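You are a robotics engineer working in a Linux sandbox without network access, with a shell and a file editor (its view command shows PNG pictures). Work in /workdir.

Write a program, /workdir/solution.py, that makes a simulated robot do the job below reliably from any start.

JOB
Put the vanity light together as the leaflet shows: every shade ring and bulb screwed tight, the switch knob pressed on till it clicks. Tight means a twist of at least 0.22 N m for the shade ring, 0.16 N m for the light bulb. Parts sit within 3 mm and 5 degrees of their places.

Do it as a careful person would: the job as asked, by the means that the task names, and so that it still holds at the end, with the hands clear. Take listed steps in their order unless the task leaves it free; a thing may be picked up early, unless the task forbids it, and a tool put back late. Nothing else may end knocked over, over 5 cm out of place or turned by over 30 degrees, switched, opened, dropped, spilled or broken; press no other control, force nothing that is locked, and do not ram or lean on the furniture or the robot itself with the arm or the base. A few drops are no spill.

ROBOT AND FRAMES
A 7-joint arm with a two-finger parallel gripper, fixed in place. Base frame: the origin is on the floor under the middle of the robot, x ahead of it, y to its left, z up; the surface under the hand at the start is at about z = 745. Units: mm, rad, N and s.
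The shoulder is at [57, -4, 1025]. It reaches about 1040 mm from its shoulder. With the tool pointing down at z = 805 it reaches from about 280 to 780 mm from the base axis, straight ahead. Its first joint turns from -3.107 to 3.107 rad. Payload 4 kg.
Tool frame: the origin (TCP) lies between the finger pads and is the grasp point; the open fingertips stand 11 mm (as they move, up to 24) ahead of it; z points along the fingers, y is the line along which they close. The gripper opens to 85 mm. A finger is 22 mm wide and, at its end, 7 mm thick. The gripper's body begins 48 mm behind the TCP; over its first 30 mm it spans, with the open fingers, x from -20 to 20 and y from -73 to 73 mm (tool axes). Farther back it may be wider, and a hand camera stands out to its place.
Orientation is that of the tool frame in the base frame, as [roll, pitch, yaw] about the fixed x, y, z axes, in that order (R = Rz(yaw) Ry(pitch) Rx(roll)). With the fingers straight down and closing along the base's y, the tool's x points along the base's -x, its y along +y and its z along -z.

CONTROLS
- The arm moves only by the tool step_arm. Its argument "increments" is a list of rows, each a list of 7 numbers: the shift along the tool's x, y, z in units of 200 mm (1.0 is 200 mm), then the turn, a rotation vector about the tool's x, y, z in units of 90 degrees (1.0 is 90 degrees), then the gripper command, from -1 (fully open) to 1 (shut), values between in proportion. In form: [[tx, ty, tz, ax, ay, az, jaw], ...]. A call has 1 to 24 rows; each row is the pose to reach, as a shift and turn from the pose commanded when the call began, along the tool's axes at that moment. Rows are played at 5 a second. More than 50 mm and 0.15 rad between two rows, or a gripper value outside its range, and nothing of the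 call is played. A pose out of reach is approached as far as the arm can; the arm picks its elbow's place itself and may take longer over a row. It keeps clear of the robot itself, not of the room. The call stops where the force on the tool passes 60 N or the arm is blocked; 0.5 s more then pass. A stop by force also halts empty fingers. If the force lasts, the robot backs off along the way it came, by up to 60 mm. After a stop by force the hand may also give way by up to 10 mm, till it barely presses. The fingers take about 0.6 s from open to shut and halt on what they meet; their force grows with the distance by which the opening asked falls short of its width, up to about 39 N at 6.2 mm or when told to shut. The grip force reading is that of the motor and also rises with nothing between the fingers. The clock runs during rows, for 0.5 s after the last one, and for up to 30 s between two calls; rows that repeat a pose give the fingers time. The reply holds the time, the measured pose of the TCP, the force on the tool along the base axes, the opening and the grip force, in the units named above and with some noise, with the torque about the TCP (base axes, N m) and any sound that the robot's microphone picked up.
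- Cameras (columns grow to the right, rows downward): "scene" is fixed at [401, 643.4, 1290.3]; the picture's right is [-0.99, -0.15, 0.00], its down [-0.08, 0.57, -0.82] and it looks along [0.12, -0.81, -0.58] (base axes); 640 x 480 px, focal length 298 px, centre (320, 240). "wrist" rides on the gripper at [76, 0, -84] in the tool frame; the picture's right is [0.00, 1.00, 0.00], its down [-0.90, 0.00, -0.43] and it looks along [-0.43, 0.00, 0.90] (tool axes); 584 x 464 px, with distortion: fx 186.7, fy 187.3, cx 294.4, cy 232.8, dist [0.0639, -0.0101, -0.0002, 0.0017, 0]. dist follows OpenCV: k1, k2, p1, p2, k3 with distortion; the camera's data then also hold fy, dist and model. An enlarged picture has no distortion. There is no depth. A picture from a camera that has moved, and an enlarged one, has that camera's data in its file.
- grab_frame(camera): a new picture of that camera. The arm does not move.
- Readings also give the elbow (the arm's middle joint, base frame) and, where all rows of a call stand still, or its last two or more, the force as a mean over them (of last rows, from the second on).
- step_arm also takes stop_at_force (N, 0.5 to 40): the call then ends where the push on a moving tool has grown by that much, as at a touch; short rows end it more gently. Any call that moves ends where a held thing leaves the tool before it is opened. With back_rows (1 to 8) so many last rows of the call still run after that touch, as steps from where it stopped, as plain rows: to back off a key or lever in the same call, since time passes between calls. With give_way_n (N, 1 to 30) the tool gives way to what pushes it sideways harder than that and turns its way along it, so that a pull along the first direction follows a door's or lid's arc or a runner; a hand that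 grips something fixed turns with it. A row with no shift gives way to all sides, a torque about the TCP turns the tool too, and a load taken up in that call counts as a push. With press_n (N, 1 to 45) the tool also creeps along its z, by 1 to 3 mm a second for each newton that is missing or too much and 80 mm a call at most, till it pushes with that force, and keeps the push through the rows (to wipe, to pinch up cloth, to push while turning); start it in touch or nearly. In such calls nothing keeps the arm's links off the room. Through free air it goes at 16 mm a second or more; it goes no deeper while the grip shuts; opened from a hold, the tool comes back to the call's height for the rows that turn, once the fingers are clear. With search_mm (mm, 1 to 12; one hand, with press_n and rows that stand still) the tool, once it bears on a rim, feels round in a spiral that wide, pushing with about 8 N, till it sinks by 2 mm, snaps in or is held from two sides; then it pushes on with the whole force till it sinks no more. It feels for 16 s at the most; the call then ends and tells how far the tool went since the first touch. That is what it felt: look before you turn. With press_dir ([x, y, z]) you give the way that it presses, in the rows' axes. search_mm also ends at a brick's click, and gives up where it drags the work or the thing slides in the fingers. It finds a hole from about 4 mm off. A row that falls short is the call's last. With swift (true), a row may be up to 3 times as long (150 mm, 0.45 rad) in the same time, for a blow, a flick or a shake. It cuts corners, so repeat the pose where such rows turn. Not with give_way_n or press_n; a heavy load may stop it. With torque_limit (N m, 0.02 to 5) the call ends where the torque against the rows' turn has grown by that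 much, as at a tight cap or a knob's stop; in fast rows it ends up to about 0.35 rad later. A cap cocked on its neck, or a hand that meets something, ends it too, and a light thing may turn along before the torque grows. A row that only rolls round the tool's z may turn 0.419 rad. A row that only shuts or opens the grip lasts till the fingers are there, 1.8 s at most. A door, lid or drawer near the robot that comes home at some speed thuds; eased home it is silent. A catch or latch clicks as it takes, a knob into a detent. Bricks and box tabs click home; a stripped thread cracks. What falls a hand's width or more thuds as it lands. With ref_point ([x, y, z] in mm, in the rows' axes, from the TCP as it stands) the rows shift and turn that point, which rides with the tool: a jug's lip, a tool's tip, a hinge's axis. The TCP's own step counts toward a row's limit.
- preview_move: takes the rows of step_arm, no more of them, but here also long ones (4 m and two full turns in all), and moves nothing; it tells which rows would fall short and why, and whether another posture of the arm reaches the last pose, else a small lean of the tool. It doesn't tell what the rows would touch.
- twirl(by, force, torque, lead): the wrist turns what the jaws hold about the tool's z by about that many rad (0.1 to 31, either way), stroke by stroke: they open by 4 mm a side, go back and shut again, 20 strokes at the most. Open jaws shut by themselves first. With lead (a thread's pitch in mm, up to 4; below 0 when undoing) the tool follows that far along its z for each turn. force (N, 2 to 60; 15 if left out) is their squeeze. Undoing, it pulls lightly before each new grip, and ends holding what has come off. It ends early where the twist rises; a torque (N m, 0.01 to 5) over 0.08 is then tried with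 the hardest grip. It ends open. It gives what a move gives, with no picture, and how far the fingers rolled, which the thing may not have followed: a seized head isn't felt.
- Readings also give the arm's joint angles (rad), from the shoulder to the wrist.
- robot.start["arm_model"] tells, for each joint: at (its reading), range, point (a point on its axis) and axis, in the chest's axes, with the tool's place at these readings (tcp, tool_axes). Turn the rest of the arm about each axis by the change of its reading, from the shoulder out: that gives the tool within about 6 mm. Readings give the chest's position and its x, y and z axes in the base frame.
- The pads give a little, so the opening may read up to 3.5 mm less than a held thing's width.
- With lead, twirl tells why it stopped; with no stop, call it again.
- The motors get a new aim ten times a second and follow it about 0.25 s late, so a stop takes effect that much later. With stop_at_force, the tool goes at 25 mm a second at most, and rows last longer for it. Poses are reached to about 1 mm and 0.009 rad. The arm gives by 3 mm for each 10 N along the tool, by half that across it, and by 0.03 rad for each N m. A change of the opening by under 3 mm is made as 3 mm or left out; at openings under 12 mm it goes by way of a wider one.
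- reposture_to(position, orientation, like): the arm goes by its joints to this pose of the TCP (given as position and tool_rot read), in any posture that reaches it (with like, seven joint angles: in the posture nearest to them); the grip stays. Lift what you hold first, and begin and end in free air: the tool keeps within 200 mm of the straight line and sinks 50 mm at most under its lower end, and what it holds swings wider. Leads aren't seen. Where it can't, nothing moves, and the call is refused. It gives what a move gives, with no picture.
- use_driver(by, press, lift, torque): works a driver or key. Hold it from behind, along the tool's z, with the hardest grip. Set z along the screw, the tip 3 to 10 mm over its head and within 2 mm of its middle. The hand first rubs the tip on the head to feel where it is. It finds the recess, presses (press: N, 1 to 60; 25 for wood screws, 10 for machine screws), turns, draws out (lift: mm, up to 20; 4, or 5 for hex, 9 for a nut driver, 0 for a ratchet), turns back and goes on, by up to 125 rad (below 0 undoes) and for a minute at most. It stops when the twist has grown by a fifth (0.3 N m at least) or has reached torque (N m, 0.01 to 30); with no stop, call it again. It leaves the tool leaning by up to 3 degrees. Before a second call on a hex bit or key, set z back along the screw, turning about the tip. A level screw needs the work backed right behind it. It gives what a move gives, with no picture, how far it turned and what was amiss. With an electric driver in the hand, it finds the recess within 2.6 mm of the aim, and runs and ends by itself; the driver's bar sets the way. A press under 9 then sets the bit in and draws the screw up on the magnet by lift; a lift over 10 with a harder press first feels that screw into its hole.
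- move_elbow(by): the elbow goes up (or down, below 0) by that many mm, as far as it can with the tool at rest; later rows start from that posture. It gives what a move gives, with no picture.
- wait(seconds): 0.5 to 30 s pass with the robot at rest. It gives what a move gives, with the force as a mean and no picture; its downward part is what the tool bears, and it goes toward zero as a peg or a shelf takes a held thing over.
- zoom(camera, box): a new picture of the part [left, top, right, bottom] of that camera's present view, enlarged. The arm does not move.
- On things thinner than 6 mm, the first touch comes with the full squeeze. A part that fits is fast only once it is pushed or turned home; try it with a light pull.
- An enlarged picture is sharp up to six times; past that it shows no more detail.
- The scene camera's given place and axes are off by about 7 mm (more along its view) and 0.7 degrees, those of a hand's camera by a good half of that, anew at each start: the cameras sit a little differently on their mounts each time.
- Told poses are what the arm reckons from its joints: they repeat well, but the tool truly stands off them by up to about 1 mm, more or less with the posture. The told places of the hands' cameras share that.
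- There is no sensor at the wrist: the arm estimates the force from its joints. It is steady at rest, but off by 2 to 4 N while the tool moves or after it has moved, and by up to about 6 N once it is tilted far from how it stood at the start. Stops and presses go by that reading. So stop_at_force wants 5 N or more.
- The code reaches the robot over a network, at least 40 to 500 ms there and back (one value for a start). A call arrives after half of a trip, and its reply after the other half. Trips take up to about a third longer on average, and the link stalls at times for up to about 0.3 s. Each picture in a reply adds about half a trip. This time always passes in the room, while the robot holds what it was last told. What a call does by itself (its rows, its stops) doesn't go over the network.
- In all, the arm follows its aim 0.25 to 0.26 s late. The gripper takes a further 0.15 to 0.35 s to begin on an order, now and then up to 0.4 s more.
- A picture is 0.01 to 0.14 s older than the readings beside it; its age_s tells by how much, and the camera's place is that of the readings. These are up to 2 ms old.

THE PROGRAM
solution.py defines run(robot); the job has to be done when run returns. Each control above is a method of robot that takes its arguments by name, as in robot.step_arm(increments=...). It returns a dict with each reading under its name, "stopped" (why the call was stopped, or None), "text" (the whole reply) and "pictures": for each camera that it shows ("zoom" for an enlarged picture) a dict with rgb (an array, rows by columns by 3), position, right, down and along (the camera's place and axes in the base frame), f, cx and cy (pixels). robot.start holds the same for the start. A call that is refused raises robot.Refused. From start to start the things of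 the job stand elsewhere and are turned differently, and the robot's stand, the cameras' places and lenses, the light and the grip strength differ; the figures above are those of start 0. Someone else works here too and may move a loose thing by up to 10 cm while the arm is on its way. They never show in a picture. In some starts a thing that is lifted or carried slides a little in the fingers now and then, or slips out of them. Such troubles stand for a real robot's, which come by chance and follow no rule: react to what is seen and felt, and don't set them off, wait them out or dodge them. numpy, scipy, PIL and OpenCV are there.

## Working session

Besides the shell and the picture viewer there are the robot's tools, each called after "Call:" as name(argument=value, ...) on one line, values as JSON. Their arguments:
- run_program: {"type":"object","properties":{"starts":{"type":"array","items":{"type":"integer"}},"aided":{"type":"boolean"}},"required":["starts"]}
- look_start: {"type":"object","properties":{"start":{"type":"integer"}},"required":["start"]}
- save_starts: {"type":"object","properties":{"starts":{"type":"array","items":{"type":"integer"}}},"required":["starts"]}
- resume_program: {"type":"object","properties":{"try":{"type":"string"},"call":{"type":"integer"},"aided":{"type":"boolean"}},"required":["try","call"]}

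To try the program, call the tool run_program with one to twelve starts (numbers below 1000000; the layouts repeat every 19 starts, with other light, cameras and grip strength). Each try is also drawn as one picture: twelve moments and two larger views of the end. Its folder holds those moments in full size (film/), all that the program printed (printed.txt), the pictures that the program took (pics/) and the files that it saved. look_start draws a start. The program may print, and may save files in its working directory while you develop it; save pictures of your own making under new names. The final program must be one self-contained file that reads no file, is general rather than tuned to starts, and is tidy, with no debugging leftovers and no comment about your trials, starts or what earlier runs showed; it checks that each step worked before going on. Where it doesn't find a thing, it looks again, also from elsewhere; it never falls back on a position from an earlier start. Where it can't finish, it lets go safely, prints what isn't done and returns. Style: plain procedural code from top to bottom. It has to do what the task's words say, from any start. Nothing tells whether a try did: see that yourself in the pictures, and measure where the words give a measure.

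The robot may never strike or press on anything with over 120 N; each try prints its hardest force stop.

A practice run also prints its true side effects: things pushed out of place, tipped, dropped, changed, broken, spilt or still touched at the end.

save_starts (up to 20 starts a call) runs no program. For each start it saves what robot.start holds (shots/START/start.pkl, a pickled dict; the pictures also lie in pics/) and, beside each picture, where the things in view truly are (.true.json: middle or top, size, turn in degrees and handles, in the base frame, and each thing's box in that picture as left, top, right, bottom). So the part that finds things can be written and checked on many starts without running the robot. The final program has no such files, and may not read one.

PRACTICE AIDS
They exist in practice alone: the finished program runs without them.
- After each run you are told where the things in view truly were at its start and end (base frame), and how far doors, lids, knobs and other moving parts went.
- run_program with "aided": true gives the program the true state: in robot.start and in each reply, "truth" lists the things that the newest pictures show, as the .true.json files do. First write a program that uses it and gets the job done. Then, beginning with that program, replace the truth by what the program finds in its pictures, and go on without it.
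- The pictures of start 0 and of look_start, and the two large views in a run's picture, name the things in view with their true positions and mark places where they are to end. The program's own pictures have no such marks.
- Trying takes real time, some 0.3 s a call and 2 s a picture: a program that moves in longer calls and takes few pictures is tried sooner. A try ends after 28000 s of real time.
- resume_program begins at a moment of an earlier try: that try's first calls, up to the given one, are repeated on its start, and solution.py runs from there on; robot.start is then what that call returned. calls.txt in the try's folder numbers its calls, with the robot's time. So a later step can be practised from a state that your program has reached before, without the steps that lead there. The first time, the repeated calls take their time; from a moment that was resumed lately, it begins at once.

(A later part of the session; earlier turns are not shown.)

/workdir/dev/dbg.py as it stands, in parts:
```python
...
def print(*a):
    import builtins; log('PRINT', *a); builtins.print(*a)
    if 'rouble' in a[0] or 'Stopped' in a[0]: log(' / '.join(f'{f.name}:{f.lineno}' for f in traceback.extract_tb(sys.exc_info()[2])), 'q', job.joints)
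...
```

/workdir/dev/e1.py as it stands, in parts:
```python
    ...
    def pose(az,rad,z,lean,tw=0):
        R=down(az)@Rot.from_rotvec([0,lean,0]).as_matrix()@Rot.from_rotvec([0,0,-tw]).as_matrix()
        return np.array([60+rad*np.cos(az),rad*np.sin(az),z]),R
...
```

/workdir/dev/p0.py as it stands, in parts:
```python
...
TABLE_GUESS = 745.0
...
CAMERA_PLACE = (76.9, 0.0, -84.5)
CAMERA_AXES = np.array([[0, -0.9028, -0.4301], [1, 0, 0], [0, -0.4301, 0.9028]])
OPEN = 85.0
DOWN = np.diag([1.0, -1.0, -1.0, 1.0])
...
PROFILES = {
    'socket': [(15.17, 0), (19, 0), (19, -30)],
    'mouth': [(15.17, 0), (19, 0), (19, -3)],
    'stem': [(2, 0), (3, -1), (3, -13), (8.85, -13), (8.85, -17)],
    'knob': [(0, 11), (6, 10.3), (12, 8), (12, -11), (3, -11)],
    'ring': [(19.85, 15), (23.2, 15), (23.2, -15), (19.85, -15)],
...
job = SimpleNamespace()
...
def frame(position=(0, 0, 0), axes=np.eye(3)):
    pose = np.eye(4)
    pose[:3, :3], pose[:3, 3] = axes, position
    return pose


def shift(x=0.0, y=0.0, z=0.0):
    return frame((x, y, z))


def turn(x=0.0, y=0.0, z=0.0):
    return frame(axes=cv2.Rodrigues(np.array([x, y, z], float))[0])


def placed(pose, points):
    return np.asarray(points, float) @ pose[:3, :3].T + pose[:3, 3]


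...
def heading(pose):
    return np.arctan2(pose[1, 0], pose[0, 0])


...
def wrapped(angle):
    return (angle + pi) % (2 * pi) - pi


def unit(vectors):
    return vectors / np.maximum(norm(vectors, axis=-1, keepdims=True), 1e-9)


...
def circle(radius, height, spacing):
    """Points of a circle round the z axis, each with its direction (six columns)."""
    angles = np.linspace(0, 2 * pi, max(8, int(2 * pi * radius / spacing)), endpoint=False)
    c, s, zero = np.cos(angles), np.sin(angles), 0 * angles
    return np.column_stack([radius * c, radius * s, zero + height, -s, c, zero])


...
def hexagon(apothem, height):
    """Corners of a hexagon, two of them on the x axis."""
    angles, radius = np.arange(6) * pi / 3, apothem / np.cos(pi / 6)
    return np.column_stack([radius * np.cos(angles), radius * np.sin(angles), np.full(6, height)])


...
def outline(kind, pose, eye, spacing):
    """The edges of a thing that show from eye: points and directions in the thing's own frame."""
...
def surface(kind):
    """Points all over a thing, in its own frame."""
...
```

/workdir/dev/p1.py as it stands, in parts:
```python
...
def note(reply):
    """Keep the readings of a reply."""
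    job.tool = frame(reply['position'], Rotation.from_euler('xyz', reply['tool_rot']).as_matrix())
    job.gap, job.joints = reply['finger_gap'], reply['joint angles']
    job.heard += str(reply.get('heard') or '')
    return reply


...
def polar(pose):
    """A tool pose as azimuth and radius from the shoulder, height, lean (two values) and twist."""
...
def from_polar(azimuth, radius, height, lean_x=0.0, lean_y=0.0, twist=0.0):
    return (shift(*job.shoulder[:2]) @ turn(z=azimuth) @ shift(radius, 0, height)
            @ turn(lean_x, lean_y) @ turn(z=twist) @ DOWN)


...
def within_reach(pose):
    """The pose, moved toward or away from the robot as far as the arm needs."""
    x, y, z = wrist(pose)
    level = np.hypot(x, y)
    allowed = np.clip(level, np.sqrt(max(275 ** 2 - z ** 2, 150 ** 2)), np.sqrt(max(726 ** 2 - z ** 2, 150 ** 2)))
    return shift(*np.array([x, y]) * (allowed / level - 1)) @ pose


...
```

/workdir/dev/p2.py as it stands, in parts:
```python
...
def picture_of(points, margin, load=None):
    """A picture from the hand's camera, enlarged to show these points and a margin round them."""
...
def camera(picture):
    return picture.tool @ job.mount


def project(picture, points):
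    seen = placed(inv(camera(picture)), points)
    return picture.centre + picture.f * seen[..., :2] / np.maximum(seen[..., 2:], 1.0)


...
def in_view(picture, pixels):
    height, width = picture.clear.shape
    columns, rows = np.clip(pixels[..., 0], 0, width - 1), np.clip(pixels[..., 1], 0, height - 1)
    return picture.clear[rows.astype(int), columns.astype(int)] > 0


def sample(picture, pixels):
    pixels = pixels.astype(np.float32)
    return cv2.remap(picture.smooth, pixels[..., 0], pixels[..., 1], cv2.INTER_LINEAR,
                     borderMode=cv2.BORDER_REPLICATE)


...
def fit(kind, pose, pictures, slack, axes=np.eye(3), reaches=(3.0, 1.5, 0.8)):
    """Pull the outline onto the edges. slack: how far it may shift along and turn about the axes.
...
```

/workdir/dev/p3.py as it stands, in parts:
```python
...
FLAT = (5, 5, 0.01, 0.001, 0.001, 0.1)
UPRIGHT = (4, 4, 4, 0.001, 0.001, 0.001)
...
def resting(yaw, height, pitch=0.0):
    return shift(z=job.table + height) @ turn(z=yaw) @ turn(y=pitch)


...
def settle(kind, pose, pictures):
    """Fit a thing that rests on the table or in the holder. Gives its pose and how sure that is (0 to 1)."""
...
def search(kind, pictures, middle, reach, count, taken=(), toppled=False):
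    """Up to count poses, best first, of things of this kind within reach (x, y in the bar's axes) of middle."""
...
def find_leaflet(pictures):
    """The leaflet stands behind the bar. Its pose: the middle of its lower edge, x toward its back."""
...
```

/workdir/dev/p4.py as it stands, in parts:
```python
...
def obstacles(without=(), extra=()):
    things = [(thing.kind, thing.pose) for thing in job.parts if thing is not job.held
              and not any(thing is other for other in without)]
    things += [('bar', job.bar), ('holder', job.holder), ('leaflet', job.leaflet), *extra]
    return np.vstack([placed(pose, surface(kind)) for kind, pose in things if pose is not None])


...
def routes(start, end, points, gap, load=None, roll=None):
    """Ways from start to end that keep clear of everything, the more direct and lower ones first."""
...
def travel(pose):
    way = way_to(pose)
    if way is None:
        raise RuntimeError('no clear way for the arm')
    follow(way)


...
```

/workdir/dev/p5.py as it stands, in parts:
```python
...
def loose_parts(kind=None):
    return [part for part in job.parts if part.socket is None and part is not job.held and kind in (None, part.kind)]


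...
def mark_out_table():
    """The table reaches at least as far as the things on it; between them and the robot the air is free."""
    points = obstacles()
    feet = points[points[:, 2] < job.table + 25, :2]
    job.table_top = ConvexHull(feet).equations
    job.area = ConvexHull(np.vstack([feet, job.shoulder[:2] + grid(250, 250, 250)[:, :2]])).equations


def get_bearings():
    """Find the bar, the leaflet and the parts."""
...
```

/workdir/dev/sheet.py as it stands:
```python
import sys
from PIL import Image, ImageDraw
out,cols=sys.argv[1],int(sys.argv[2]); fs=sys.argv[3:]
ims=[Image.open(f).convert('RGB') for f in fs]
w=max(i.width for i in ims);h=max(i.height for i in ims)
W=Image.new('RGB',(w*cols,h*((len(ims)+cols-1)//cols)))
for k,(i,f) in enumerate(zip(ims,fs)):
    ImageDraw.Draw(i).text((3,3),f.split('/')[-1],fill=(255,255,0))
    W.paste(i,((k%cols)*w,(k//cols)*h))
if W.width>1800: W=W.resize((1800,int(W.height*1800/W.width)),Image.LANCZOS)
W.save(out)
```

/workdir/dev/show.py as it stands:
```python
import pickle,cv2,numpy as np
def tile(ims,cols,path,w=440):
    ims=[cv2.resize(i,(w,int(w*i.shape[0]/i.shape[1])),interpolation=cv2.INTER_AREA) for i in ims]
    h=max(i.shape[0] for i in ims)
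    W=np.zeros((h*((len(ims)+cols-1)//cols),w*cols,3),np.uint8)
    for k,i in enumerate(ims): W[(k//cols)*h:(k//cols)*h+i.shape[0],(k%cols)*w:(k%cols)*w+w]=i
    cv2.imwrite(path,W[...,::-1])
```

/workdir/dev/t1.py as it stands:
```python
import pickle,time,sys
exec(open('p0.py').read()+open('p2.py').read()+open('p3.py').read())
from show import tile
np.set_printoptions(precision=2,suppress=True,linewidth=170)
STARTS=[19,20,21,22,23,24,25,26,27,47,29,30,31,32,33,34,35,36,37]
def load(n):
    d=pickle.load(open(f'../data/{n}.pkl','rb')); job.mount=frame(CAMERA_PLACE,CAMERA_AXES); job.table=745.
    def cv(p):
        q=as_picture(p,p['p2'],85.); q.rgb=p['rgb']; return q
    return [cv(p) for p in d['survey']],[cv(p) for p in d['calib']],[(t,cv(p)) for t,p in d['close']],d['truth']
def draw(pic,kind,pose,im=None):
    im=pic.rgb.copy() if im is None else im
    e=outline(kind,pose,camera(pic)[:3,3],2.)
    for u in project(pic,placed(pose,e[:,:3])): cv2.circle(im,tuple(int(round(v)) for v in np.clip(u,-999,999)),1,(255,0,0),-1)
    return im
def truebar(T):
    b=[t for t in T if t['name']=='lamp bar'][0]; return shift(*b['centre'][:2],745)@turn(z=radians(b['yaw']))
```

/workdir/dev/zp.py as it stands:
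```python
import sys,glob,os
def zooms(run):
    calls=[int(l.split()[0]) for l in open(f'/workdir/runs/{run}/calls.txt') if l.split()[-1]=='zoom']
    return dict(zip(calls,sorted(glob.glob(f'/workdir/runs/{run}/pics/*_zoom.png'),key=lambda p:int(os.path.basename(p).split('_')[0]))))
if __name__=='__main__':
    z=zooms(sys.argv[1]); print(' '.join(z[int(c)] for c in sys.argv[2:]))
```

```bash
cd /workdir/dev; cat > mk_layouts.py <<'E'
exec(open('t1.py').read())
C=pickle.load(open('../data/cal.pkl','rb')); job.shoulder=np.array([60,0,1025.]); L={}
for n in STARTS:
    sv,cal,cl,T=load(n); job.mount,job.bar=C[n]; job.table=job.bar[2,3]; job.holder=None; taken=[]
    tb=truebar(T)
    if abs(wrapped(heading(tb)-heading(job.bar)))>1: job.bar=job.bar@turn(z=pi)
    for kind,cnt in (('holder',1),('shade',3),('ring',3),('bulb',3),('knob',1)):
        f=search(kind,sv,job.bar,(650,400),cnt,taken)
        if kind=='holder': job.holder=f[0]
        else: taken+=[SimpleNamespace(kind=kind,pose=q) for q in f]
    up=shift(z=745-job.table)
    L[n%19]=dict(bar=up@job.bar,holder=up@job.holder,leaflet=up@find_leaflet(sv),parts=[(t.kind,up@t.pose) for t in taken]); print(n,len(taken),flush=True)
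pickle.dump(L,open('../data/layouts.pkl','wb'))
E
python3 mk_layouts.py | tr '\n' ';'
cat > plan.py <<'E'
import pickle,time,sys
exec(''.join(open(f'/workdir/dev/p{i}.py').read() for i in range(6)))
np.set_printoptions(precision=2,suppress=True,linewidth=170,legacy='1.25')
LAY=pickle.load(open('/workdir/data/layouts.pkl','rb'))
def log(*a,**k): pass
def setup(n):
    L=LAY[n]
    vars(job).update(bar=L['bar'],holder=L['holder'],leaflet=L['leaflet'],table=745.,held=None,shoulder=np.array([60,0,1025.]),mount=frame(CAMERA_PLACE,CAMERA_AXES),
        parts=[SimpleNamespace(kind=k,pose=p,socket=None,done=False) for k,p in L['parts']],gap=85.,opening=85.)
    mark_out_table()
def plot(extra=(),s=0.5):
    im=np.full((int(1500*s),int(1100*s),3),255,np.uint8)
    def px(p): return (int(p[0]*s),int((900-p[1])*s))
    for p in obstacles(): cv2.circle(im,px(p),0,(0,0,0),-1)
    for p in extra: cv2.circle(im,px(p),1,(255,0,0),-1)
    cv2.circle(im,px((60,0)),20,(0,0,255),1)
    return im
E
python3 - <<'E'
exec(open('plan.py').read())
from show import tile
ims=[]
for n in range(19):
    setup(n); im=plot(); cv2.putText(im,str(n),(10,40),0,1.3,(255,0,0),2); ims.append(im)
tile(ims,7,'../v/a.png',280)
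E
```

```text
19 10;20 10;21 10;22 10;23 10;24 10;25 10;26 10;27 10;47 10;29 10;30 10;31 10;32 10;33 10;34 10;35 10;36 10;37 10;
```

View /workdir/v/a.png

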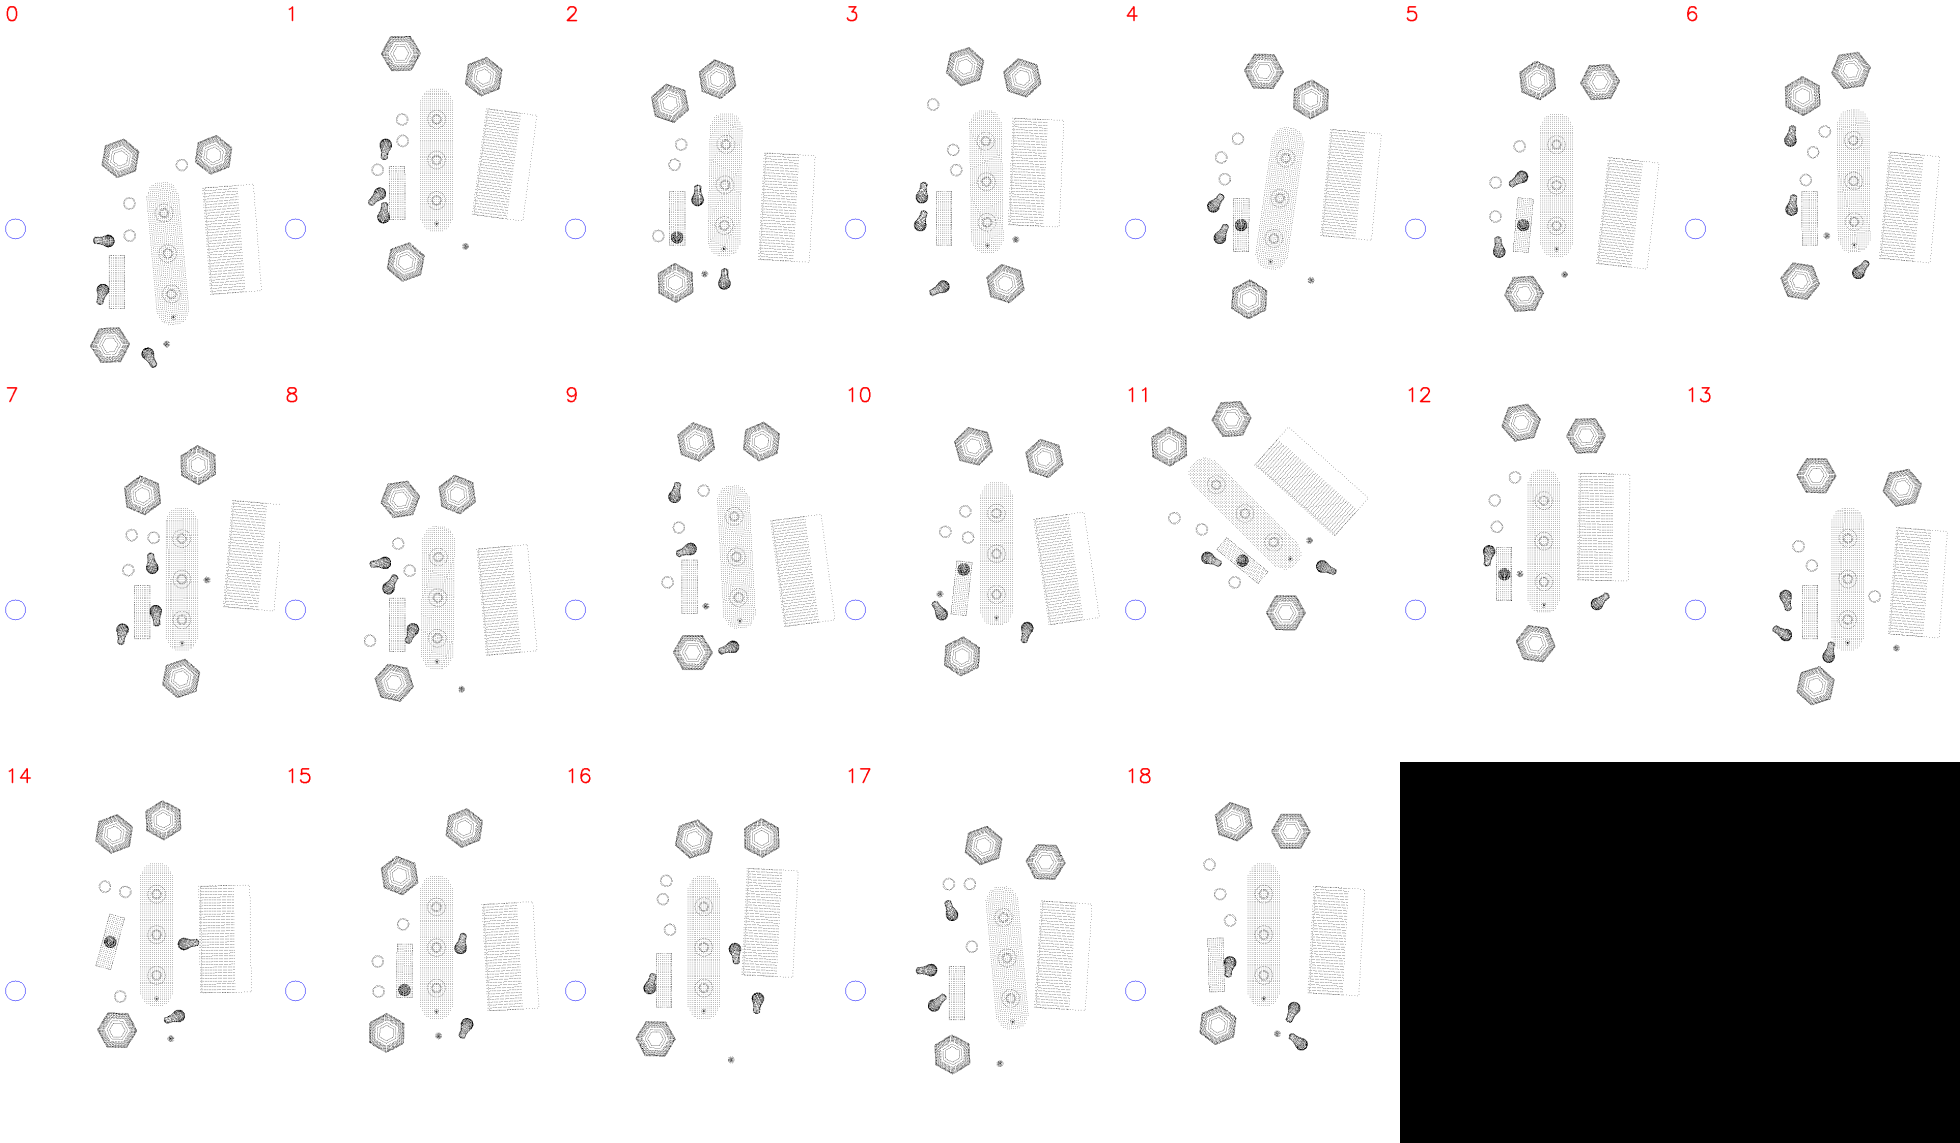

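```bash
cd /workdir; cat dev/h.py | head -40; sed -n 1,36p dev/base.py; python3 dev/sheet.py v/a.jpg 3 $(python3 dev/zp.py 020_start38 134 172 127) $(python3 dev/zp.py 020_start41 97 122 149)
```

```text
def say(tag,r): print(tag,'::',' | '.join(l for l in r['text'].split('\n') if l.split(':')[0] not in ('chest position','chest axes','elbow','joint angles','stops so far','mean force',"joints allow a turn about the tool's z of")))
def at(p,R=None,gap=None):
    go(p,R,gap); return go(p,R,hold=1)
def truth(name):
    r=A.robot.grab_frame(camera='scene'); print([(t['centre'],t['yaw'],t['tilt']) for t in r.get('truth',[]) if t['name']==name])
def still(n=3,**kw):
    r=A.robot.step_arm(increments=[[0,0,0,0,0,0,A.jaw]]*n,**kw); sync(r); return r
D=np.array([.45,.8,0])

def resume(robot,n):
    r0=robot.start
    print(list(r0))
    A.robot=robot; r=robot.wait(seconds=0.5); sync(r); r['pictures']=robot.grab_frame(camera='wrist')['pictures']; r['arm_model']=r0.get('arm_model'); robot.start=r; A.jaw=1-2*min(85,r['finger_gap'])/85
def twirl(**kw):
    r=A.robot.twirl(**kw); sync(r); A.jaw=1-2*min(85,r['finger_gap'])/85; say('twirl',r); return r
def roll(a,n=1,hold=0,**kw):
    rows=[[0,0,0,0,0,a*i/n/(np.pi/2),A.jaw] for i in range(1,n+1)]; rows+=rows[-1:]*hold
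    r=A.robot.step_arm(increments=rows,**kw); sync(r); return r
def tq(tag,r): print(tag,'yaw',r['tool_rot'][2],'q7',r['joint angles'][6],'z',r['position'][2],'tz',r['torque'][2],'F',r['force'],r.get('heard',''),(r['stopped'] or '')[:60])
import time, pickle
import numpy as np
import cv2
from scipy.spatial.transform import Rotation as Rot

def rot_of(r): return Rot.from_euler('xyz', r['tool_rot']).as_matrix()
def down(yaw):
    """fingers down, tool x (camera side) pointing along the azimuth yaw"""
    c,s=np.cos(yaw),np.sin(yaw)
    x=np.array([c,s,0.]); z=np.array([0,0,-1.]); return np.column_stack([x,np.cross(z,x),z])
class A: pass
def init(robot):
    A.robot=robot; A.r=robot.start; A.p=np.array(robot.start['position'],float); A.R=rot_of(robot.start); A.jaw=1-2*min(85,robot.start['finger_gap'])/85
def brief(r):
    return ' '.join(f"{k}={r.get(k)}" for k in ('time_s','position','tool_rot','force','torque','finger_gap','finger_force','stopped'))
def sync(r):
    A.r=r; A.p=np.array(r['position'],float); A.R=rot_of(r)
def go(p,R=None,gap=None,step=45.,astep=0.14,hold=0,**kw):
    p=np.array(p,float); R=A.R if R is None else R
    if gap is not None: A.jaw=1-2*gap/85
    p0,R0=A.p.copy(),A.R.copy()
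    rv=Rot.from_matrix(R0.T@R).as_rotvec()
    n=max(1,int(np.ceil(max(np.linalg.norm(p-p0)/step,np.linalg.norm(rv)/astep))))
    poses=[(p0+(p-p0)*i/n,R0@Rot.from_rotvec(rv*i/n).as_matrix()) for i in range(1,n+1)]+[(p,R)]*hold
    while poses:
        ch,poses=poses[:24],poses[24:]
        rows=[list(A.R.T@(q-A.p)/200)+list(Rot.from_matrix(A.R.T@Q).as_rotvec()/(np.pi/2))+[A.jaw] for q,Q in ch]
        r=A.robot.step_arm(increments=[[float(v) for v in row] for row in rows],**kw)
        sync(r)
        if r['stopped']: print('STOP',r['stopped']); break
    return r
def grip(gap,n=1):
    A.jaw=1-2*gap/85
    r=A.robot.step_arm(increments=[[0,0,0,0,0,0,A.jaw]]*n); sync(r); return r
def extra(r):
    return ' | '.join(l for l in r['text'].split('\n') if l.split(':')[0] not in ('chest position','chest axes','elbow'))
```

View /workdir/v/a.jpg

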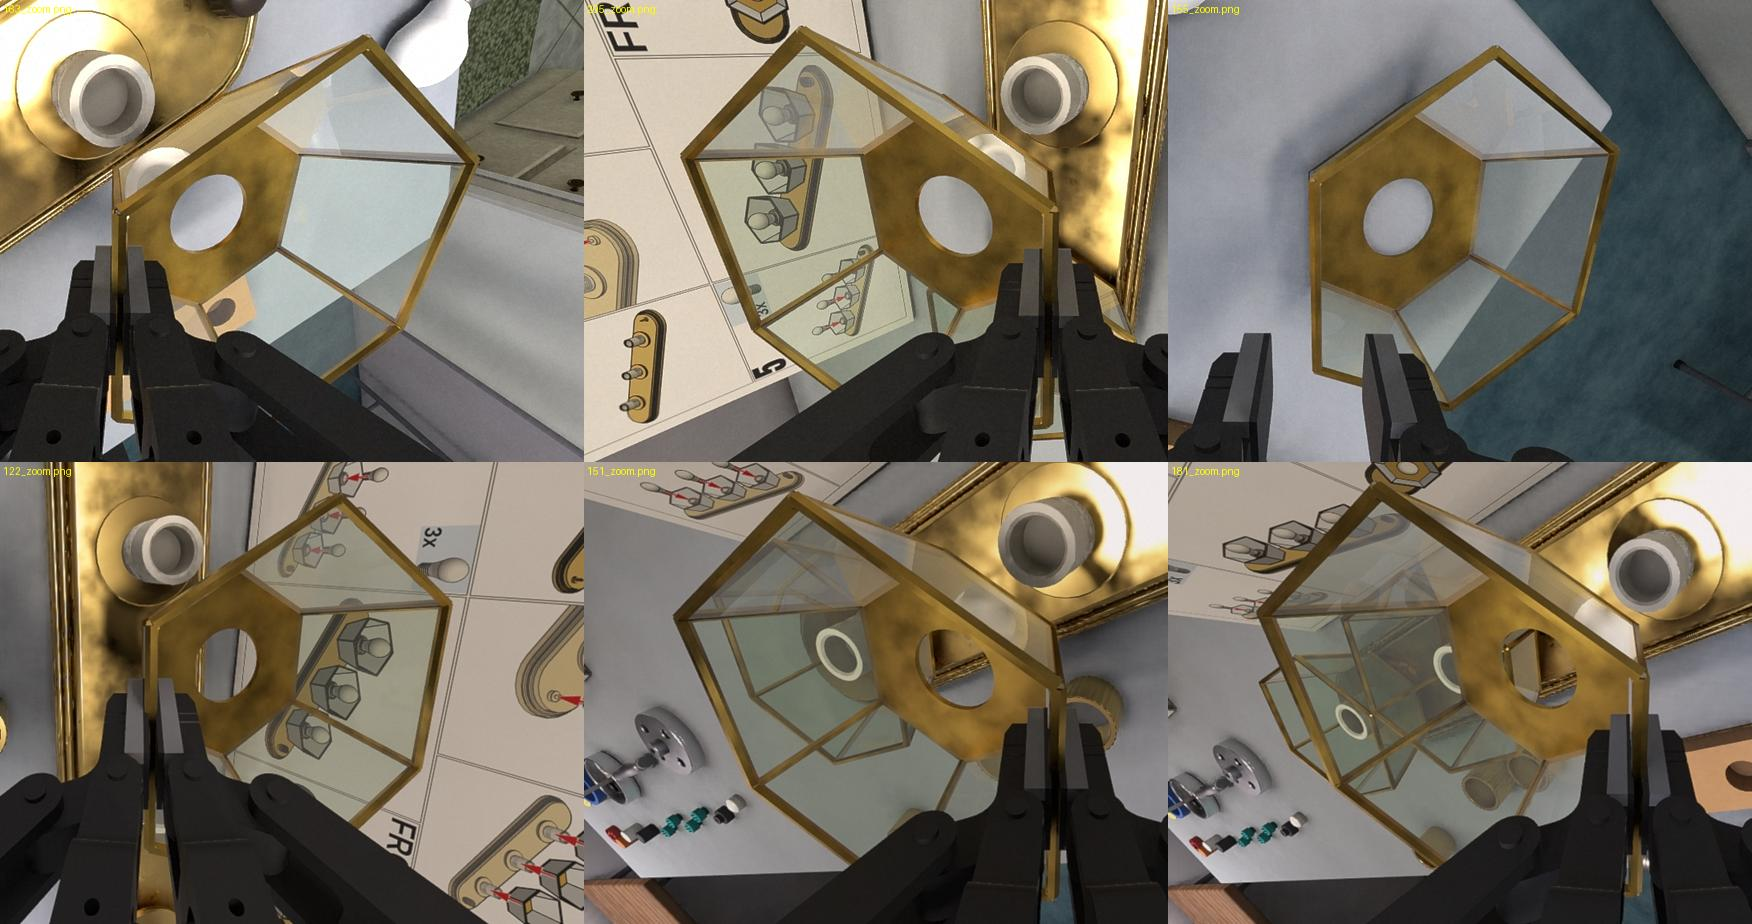

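```bash
cd /workdir/dev; cat > x1.py <<'E'

import pickle
def log(*a,**k): pass
def run(robot):
    start = robot.start
    vars(job).update(robot=robot, heard='', held=None, hold=None, lost=False, parts=[], holder=None, leaflet=None,
                     bar=None, opening=OPEN, table=TABLE_GUESS, mount=frame(CAMERA_PLACE, CAMERA_AXES),
                     shoulder=np.add(start['chest position'], [*start['arm_model']['point'][0][:2], 0]))
    note(start); get_bearings(); out=[]
    def snap(name,part,pts,m):
        p=picture_of(pts,m); out.append((name,part.kind,part.pose,p))
    sh=min(loose_parts('shade'),key=lambda p:p.pose[1,3]); kn=loose_parts('knob')[0]; rg=loose_parts('ring')[0]
    for part,h in ((sh,60),(kn,0),(rg,0)):
        for lean,tw in ((0,0),(0.0,2.5),(0.5,0),(0.7,2.9)):
            az,r,z=polar(frame(part.pose[:3,3],DOWN[:3,:3]))[:3]
            try: travel(within_reach(from_polar(az,r,z+h,0,-lean,tw)@shift(0,0,-60 if part is not sh else -75)))
            except RuntimeError as e: print(e); continue
            snap('all',part,placed(part.pose,surface(part.kind)),4)
            if part is sh:
                cs=placed(part.pose,hexagon(66,59)); eye=(job.tool@job.mount)[:3,3]
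                snap('corner',part,cs[[norm(cs-eye,axis=1).argmin()]],10)
    pickle.dump((out,job.mount,job.bar,job.table),open('x.pkl','wb'))
E
cat p0.py p1.py p2.py p3.py p4.py p5.py x1.py > ../solution.py
```

```text
(no output)
```

Call:
run_program(starts=[2], aided=true)

```text
start 2: the program ran to its end; ended at 173 s after 93 calls; force stops 0; side effects: none; picture: runs/021_start2/film.png
truly, at the start (base frame, mm): lamp bar middle [649.0, 172.0, 781.0], turned -91.0 degrees; glass shade middle [620.0, 589.0, 775.0], turned -83.0 degrees; glass shade middle [432.0, 493.0, 775.0], turned 101.0 degrees; glass shade middle [453.0, -214.0, 775.0], turned -88.0 degrees; shade ring middle [476.0, 331.0, 760.0], turned -94.0 degrees; light bulb middle [541.0, 131.0, 765.0], turned 28.0 degrees; shade ring middle [386.0, -29.0, 760.0], turned -23.0 degrees; light bulb middle [646.0, -199.0, 765.0], turned 12.0 degrees; shade ring middle [450.0, 251.0, 760.0], turned 20.0 degrees; light bulb middle [460.0, -35.0, 790.0], turned -90.0 degrees; switch knob middle [568.0, -179.0, 756.0], turned -159.0 degrees; bulb holder middle [460.0, 40.0, 756.0], turned -90.0 degrees; leaflet middle [891.0, 83.0, 878.0], turned -93.0 degrees
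truly, at the end (base frame, mm): lamp bar middle [649.0, 172.0, 781.0], turned -91.0 degrees; glass shade middle [620.0, 589.0, 775.0], turned -83.0 degrees; glass shade middle [432.0, 493.0, 775.0], turned 101.0 degrees; glass shade middle [462.0, -213.0, 775.0], turned -90.0 degrees; shade ring middle [476.0, 331.0, 760.0], turned -94.0 degrees; light bulb middle [541.0, 131.0, 765.0], turned 28.0 degrees; shade ring middle [386.0, -29.0, 760.0], turned -23.0 degrees; light bulb middle [646.0, -199.0, 765.0], turned 12.0 degrees; shade ring middle [450.0, 251.0, 760.0], turned 20.0 degrees; light bulb middle [460.0, -35.0, 790.0], turned -90.0 degrees; switch knob middle [568.0, -179.0, 756.0], turned -159.0 degrees; bulb holder middle [460.0, 40.0, 756.0], turned -90.0 degrees
```

```bash
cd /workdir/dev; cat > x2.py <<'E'
exec(open('t1.py').read())
out,job.mount,job.bar,job.table=pickle.load(open('../runs/021_start2/x.pkl','rb'))
ims=[]
for name,kind,pose,p in out:
    p.rgb=(p.smooth**2*255).astype(np.uint8); print(name,kind,camera(p)[:3,3]-pose[:3,3], (settle(kind,pose,[p])[0]-pose)[:3,3]); ims.append(p.rgb)
tile(ims,4,'../v/a.jpg',440)
E
python3 x2.py
```

```text
all shade [ 66.28 -34.12 220.65] [ 0.28 -0.08  0.54]
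corner shade [ 66.27 -34.11 220.67] [0. 0. 0.]
all shade [-31.98  66.64 220.93] [-0.47 -0.2   0.61]
corner shade [-31.98  66.65 220.92] [0. 0. 0.]
all shade [-10.02   6.53 236.65] [-0.02  0.22  0.56]
corner shade [-10.01   6.54 236.65] [0. 0. 0.]
all shade [-73.85  59.8  136.22] [-0.16 -0.39  0.3 ]
corner shade [-73.85  59.81 136.21] [0. 0. 0.]
all knob [ 71.43 -23.78 145.57] [ 0.54  0.15 -0.15]
all knob [-42.62  61.21 146.14] [ 0.45  0.04 -0.19]
all knob [ -3.08   2.74 163.79] [ 0.2   0.28 -0.12]
all knob [-136.19   66.15   65.47] [ 1.27 -0.51 -0.02]
all ring [ 57.27  47.49 146.29] [ 0.58 -0.09  0.01]
all ring [-74.95  -2.88 146.29] [ 0.55 -0.18 -0.03]
all ring [ -3.5   -1.7  164.29] [ 0.47 -0.09 -0.14]
all ring [-128.26  -79.99   63.62] [ 0.14 -0.78  0.26]
```

View /workdir/v/a.jpg

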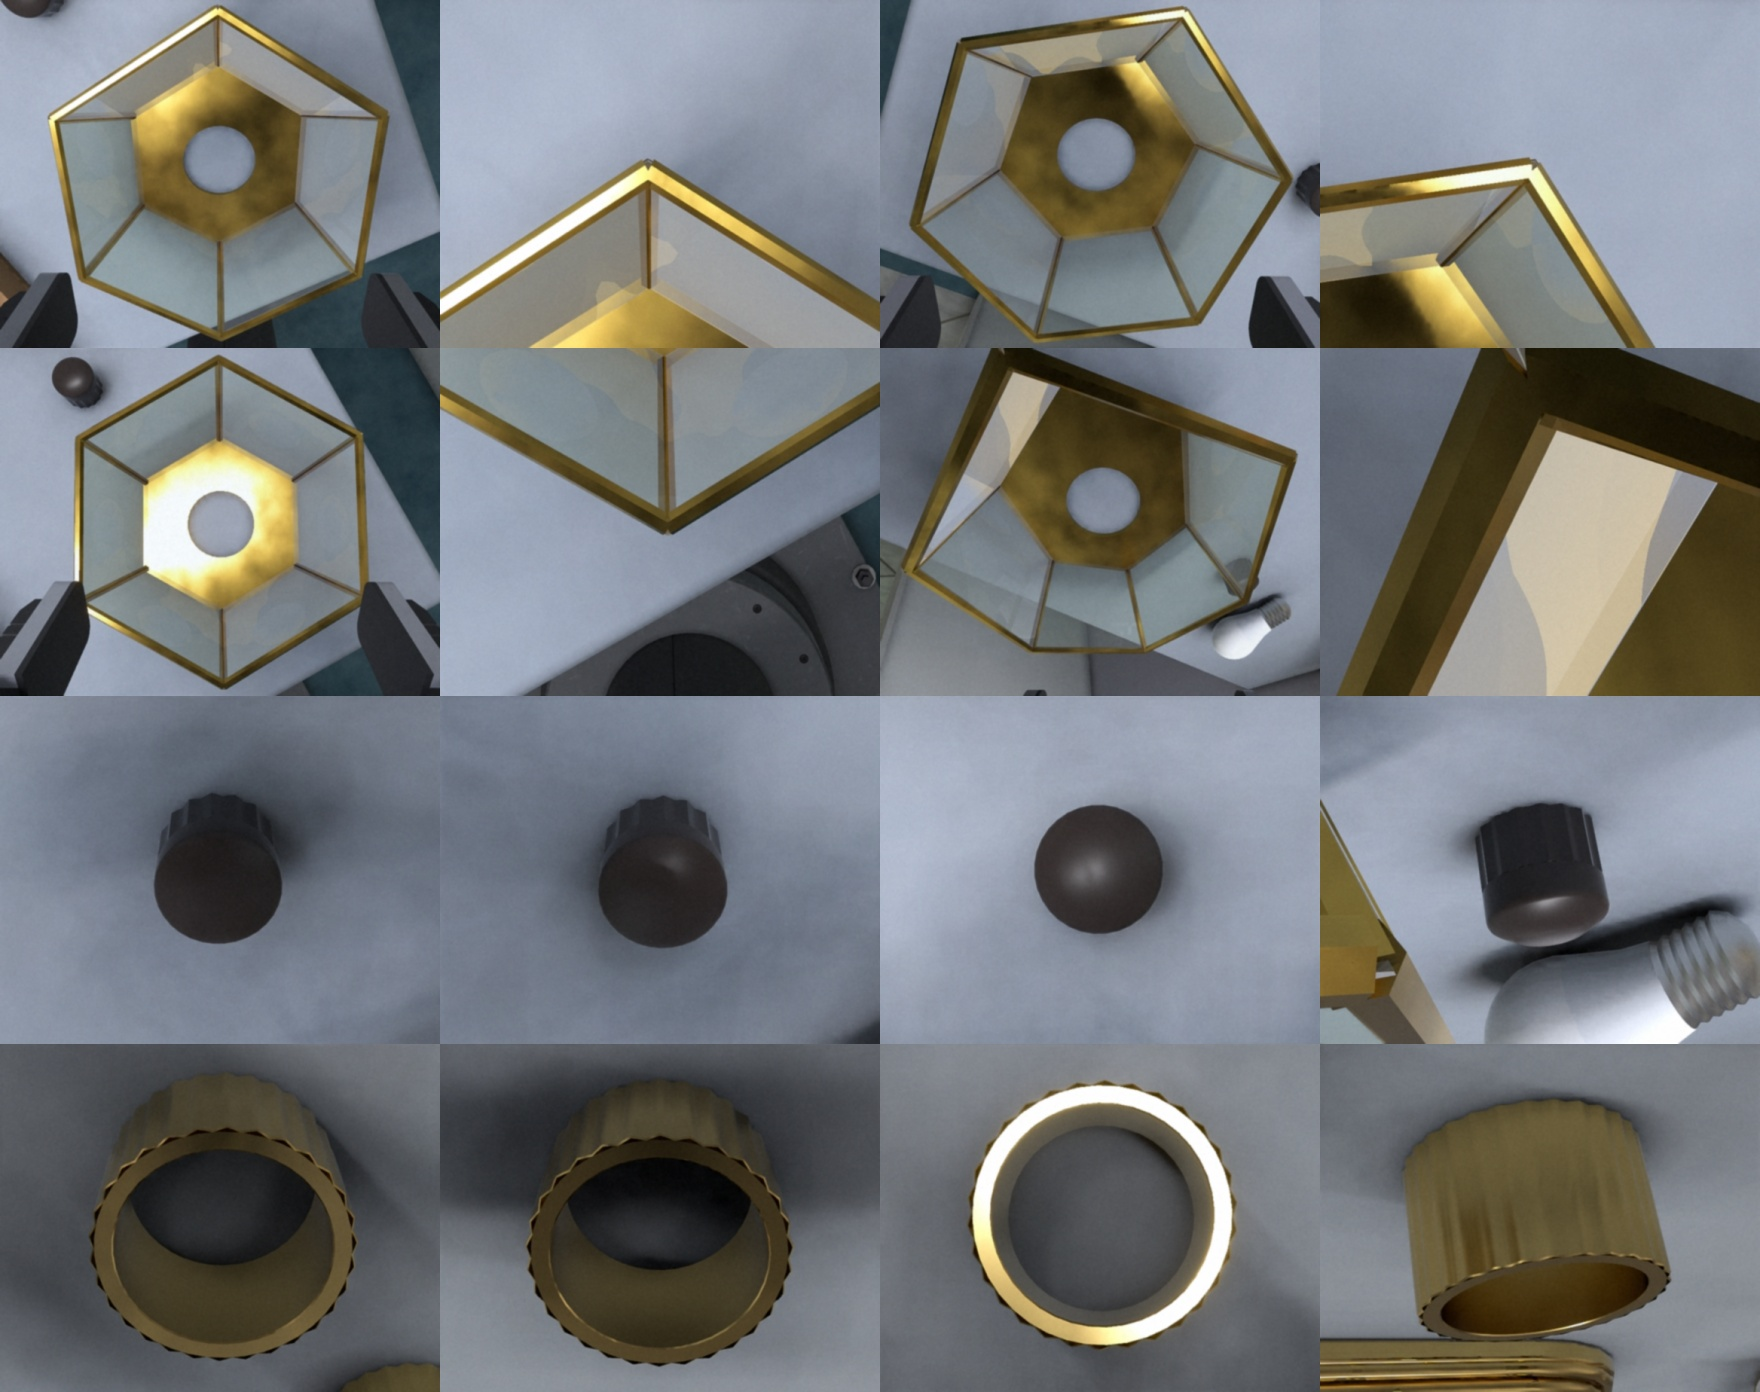

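```bash
cd /workdir/dev; cat > x3.py <<'E'
exec(open('t1.py').read())
C=pickle.load(open('../data/cal.pkl','rb')); lines=[]
def do(pose,p):
    eye=placed(inv(pose),camera(p)[:3,3])
    for k in range(6):
        S=turn(z=pi/6+k*pi/3); e=placed(inv(S),eye)   # x radial
        d=unit(np.array([e[0]-66,e[2]-58.5])); n=np.array([d[1],-d[0]])
        s=np.arange(-6,6,.1); ys=np.linspace(-28,28,29)
        P=np.array([[(66+n[0]*t,y,58.5+n[1]*t) for t in s] for y in ys]); px=project(p,placed(pose@S,P))
        if not in_view(p,px).all(): continue
        c=sample(p,px).mean(0); sat=(c[:,0]-c[:,2])/(c.sum(1))
        if sat[:12].max()>.03 or sat[-12:].max()>.03 or sat[50:70].min()<.07: continue
        g=norm(c[2:]-c[:-2],axis=1); i=np.nonzero(sat>0.5*sat[50:70].min())[0]
        a=i[0]-6+g[i[0]-7:i[0]+4].argmax(); b=i[-1]-3+g[i[-1]-4:i[-1]+7].argmax()
        lines.append((np.degrees(np.arctan2(d[0],d[1])),s[a],s[b]))
for n in STARTS:
    sv,cal,cl,T=load(n); job.mount,job.bar=C[n]; job.table=job.bar[2,3]
    for t,p in cl:
        if t['name']=='glass shade':
            pose,sc=settle('shade',resting(radians(t['yaw']),0)+np.pad(np.array([[t['centre'][0]],[t['centre'][1]]]),((0,2),(3,0))),[p]); pose[2,3]=job.table; do(pose,p)
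out,job.mount,job.bar,job.table=pickle.load(open('../runs/021_start2/x.pkl','rb'))
for name,kind,pose,p in out:
    if kind=='shade' and name=='all': do(fit('shade',pose,[p],FLAT)[0],p)
L=np.array(sorted(lines)); print(len(L))
for lo in range(-70,60,8):
    m=(L[:,0]>=lo)&(L[:,0]<lo+8)
    if m.any(): print(lo+4,m.sum(),np.median(L[m],axis=0),'width',np.median(L[m,2]-L[m,1]).round(2))
def res(v):
    a,h,w,t,ph=v; R=np.array([[np.cos(ph),np.sin(ph)],[-np.sin(ph),np.cos(ph)]]); cs=np.array([(x*w/2,z*t/2) for x in(-1,1) for z in(-1,1)])@R.T+[a-66,h-58.5]
    th=radians(L[:,0]); pr=np.outer(np.cos(th),cs[:,0])-np.outer(np.sin(th),cs[:,1]); return np.r_[pr.min(1)-L[:,1],pr.max(1)-L[:,2]]
for ph in (0,.35,-.35):
    r=least_squares(res,[66,58.5,3,3,ph],loss='soft_l1',f_scale=.2); print(r.x,np.abs(r.fun).mean())
E
python3 x3.py
```

```text
264
-66 1 [-63.44  -1.5    2.2 ] width 3.7
-58 1 [-60.71  -1.8    2.3 ] width 4.1
-50 1 [-46.02  -1.3    2.1 ] width 3.4
-42 13 [-39.79  -1.7    1.9 ] width 3.7
-34 51 [-33.62  -1.7    1.7 ] width 3.5
-26 58 [-25.49  -1.9    1.6 ] width 3.5
-18 72 [-17.68  -2.2    1.6 ] width 3.8
-10 35 [-10.95  -2.4    1.6 ] width 4.1
-2 20 [-2.12 -2.65  1.45] width 4.1
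6 12 [ 3.28 -2.8   1.4 ] width 4.2
[65.38 59.49  3.9   1.05  0.24] 0.16733209467388305
[65.39 59.46  2.59  3.31  1.03] 0.15041189500556926
[65.39 59.46  3.31  2.59 -0.54] 0.1504118991985472
```

```bash
cd /workdir/dev
cat > x4.py <<'E'
exec(open('t1.py').read())
out,job.mount,job.bar,job.table=pickle.load(open('../runs/021_start2/x.pkl','rb'))
ims=[]
PROFILES['knob']=[(0,11),(5,10.6),(9.5,9.6),(11.7,7.8),(11.7,-11),(3,-11)]
for name,kind,pose,p in out:
    if kind=='shade': continue
    p.rgb=(p.smooth**2*255).astype(np.uint8); q,sc=fit(kind,pose,[p],FLAT); f,sf=fit(kind,q,[p],UPRIGHT); print(kind,(q-pose)[:3,3],round(sc,2),'free',(f-q)[:3,3],round(sf,2))
    im=cv2.resize(np.clip((p.smooth**(1.1 if kind=='knob' else 2))*255,0,255).astype(np.uint8),None,fx=2,fy=2)
    e=outline(kind,q,camera(p)[:3,3],1.5)
    for u in project(p,placed(q,e[:,:3])): cv2.circle(im,tuple(int(round(v*2+.5)) for v in u),1,(255,0,0),-1)
    c=project(p,q[:3,3])*2; h=260 if kind=='knob' else 440; x,y=int(c[0]),int(c[1]); ims.append(cv2.resize(im[max(0,y-h):y+h,max(0,x-h):x+h],(460,460)))
tile(ims,4,'../v/a.jpg',460)
E
python3 x4.py
```

```text
knob [0.27 0.3  0.  ] 0.77 free [ 0.59 -0.22  1.06] 0.79
knob [ 0.65 -0.1   0.  ] 0.85 free [-0.25  0.33  0.75] 0.87
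knob [0.19 0.28 0.  ] 0.96 free [-0.05  0.03  2.42] 1.0
knob [ 0.88 -0.33  0.  ] 0.53 free [-1.8   0.88  0.97] 0.83
ring [ 0.53 -0.09 -0.  ] 0.75 free [0.17 0.05 0.27] 0.76
ring [ 0.52 -0.1  -0.  ] 0.7 free [-0.04 -0.12  0.11] 0.67
ring [ 0.46 -0.09 -0.  ] 0.99 free [ 0.02  0.01 -0.66] 1.0
ring [ 0.73 -0.36  0.  ] 0.64 free [-0.97 -0.61  0.47] 0.6
```

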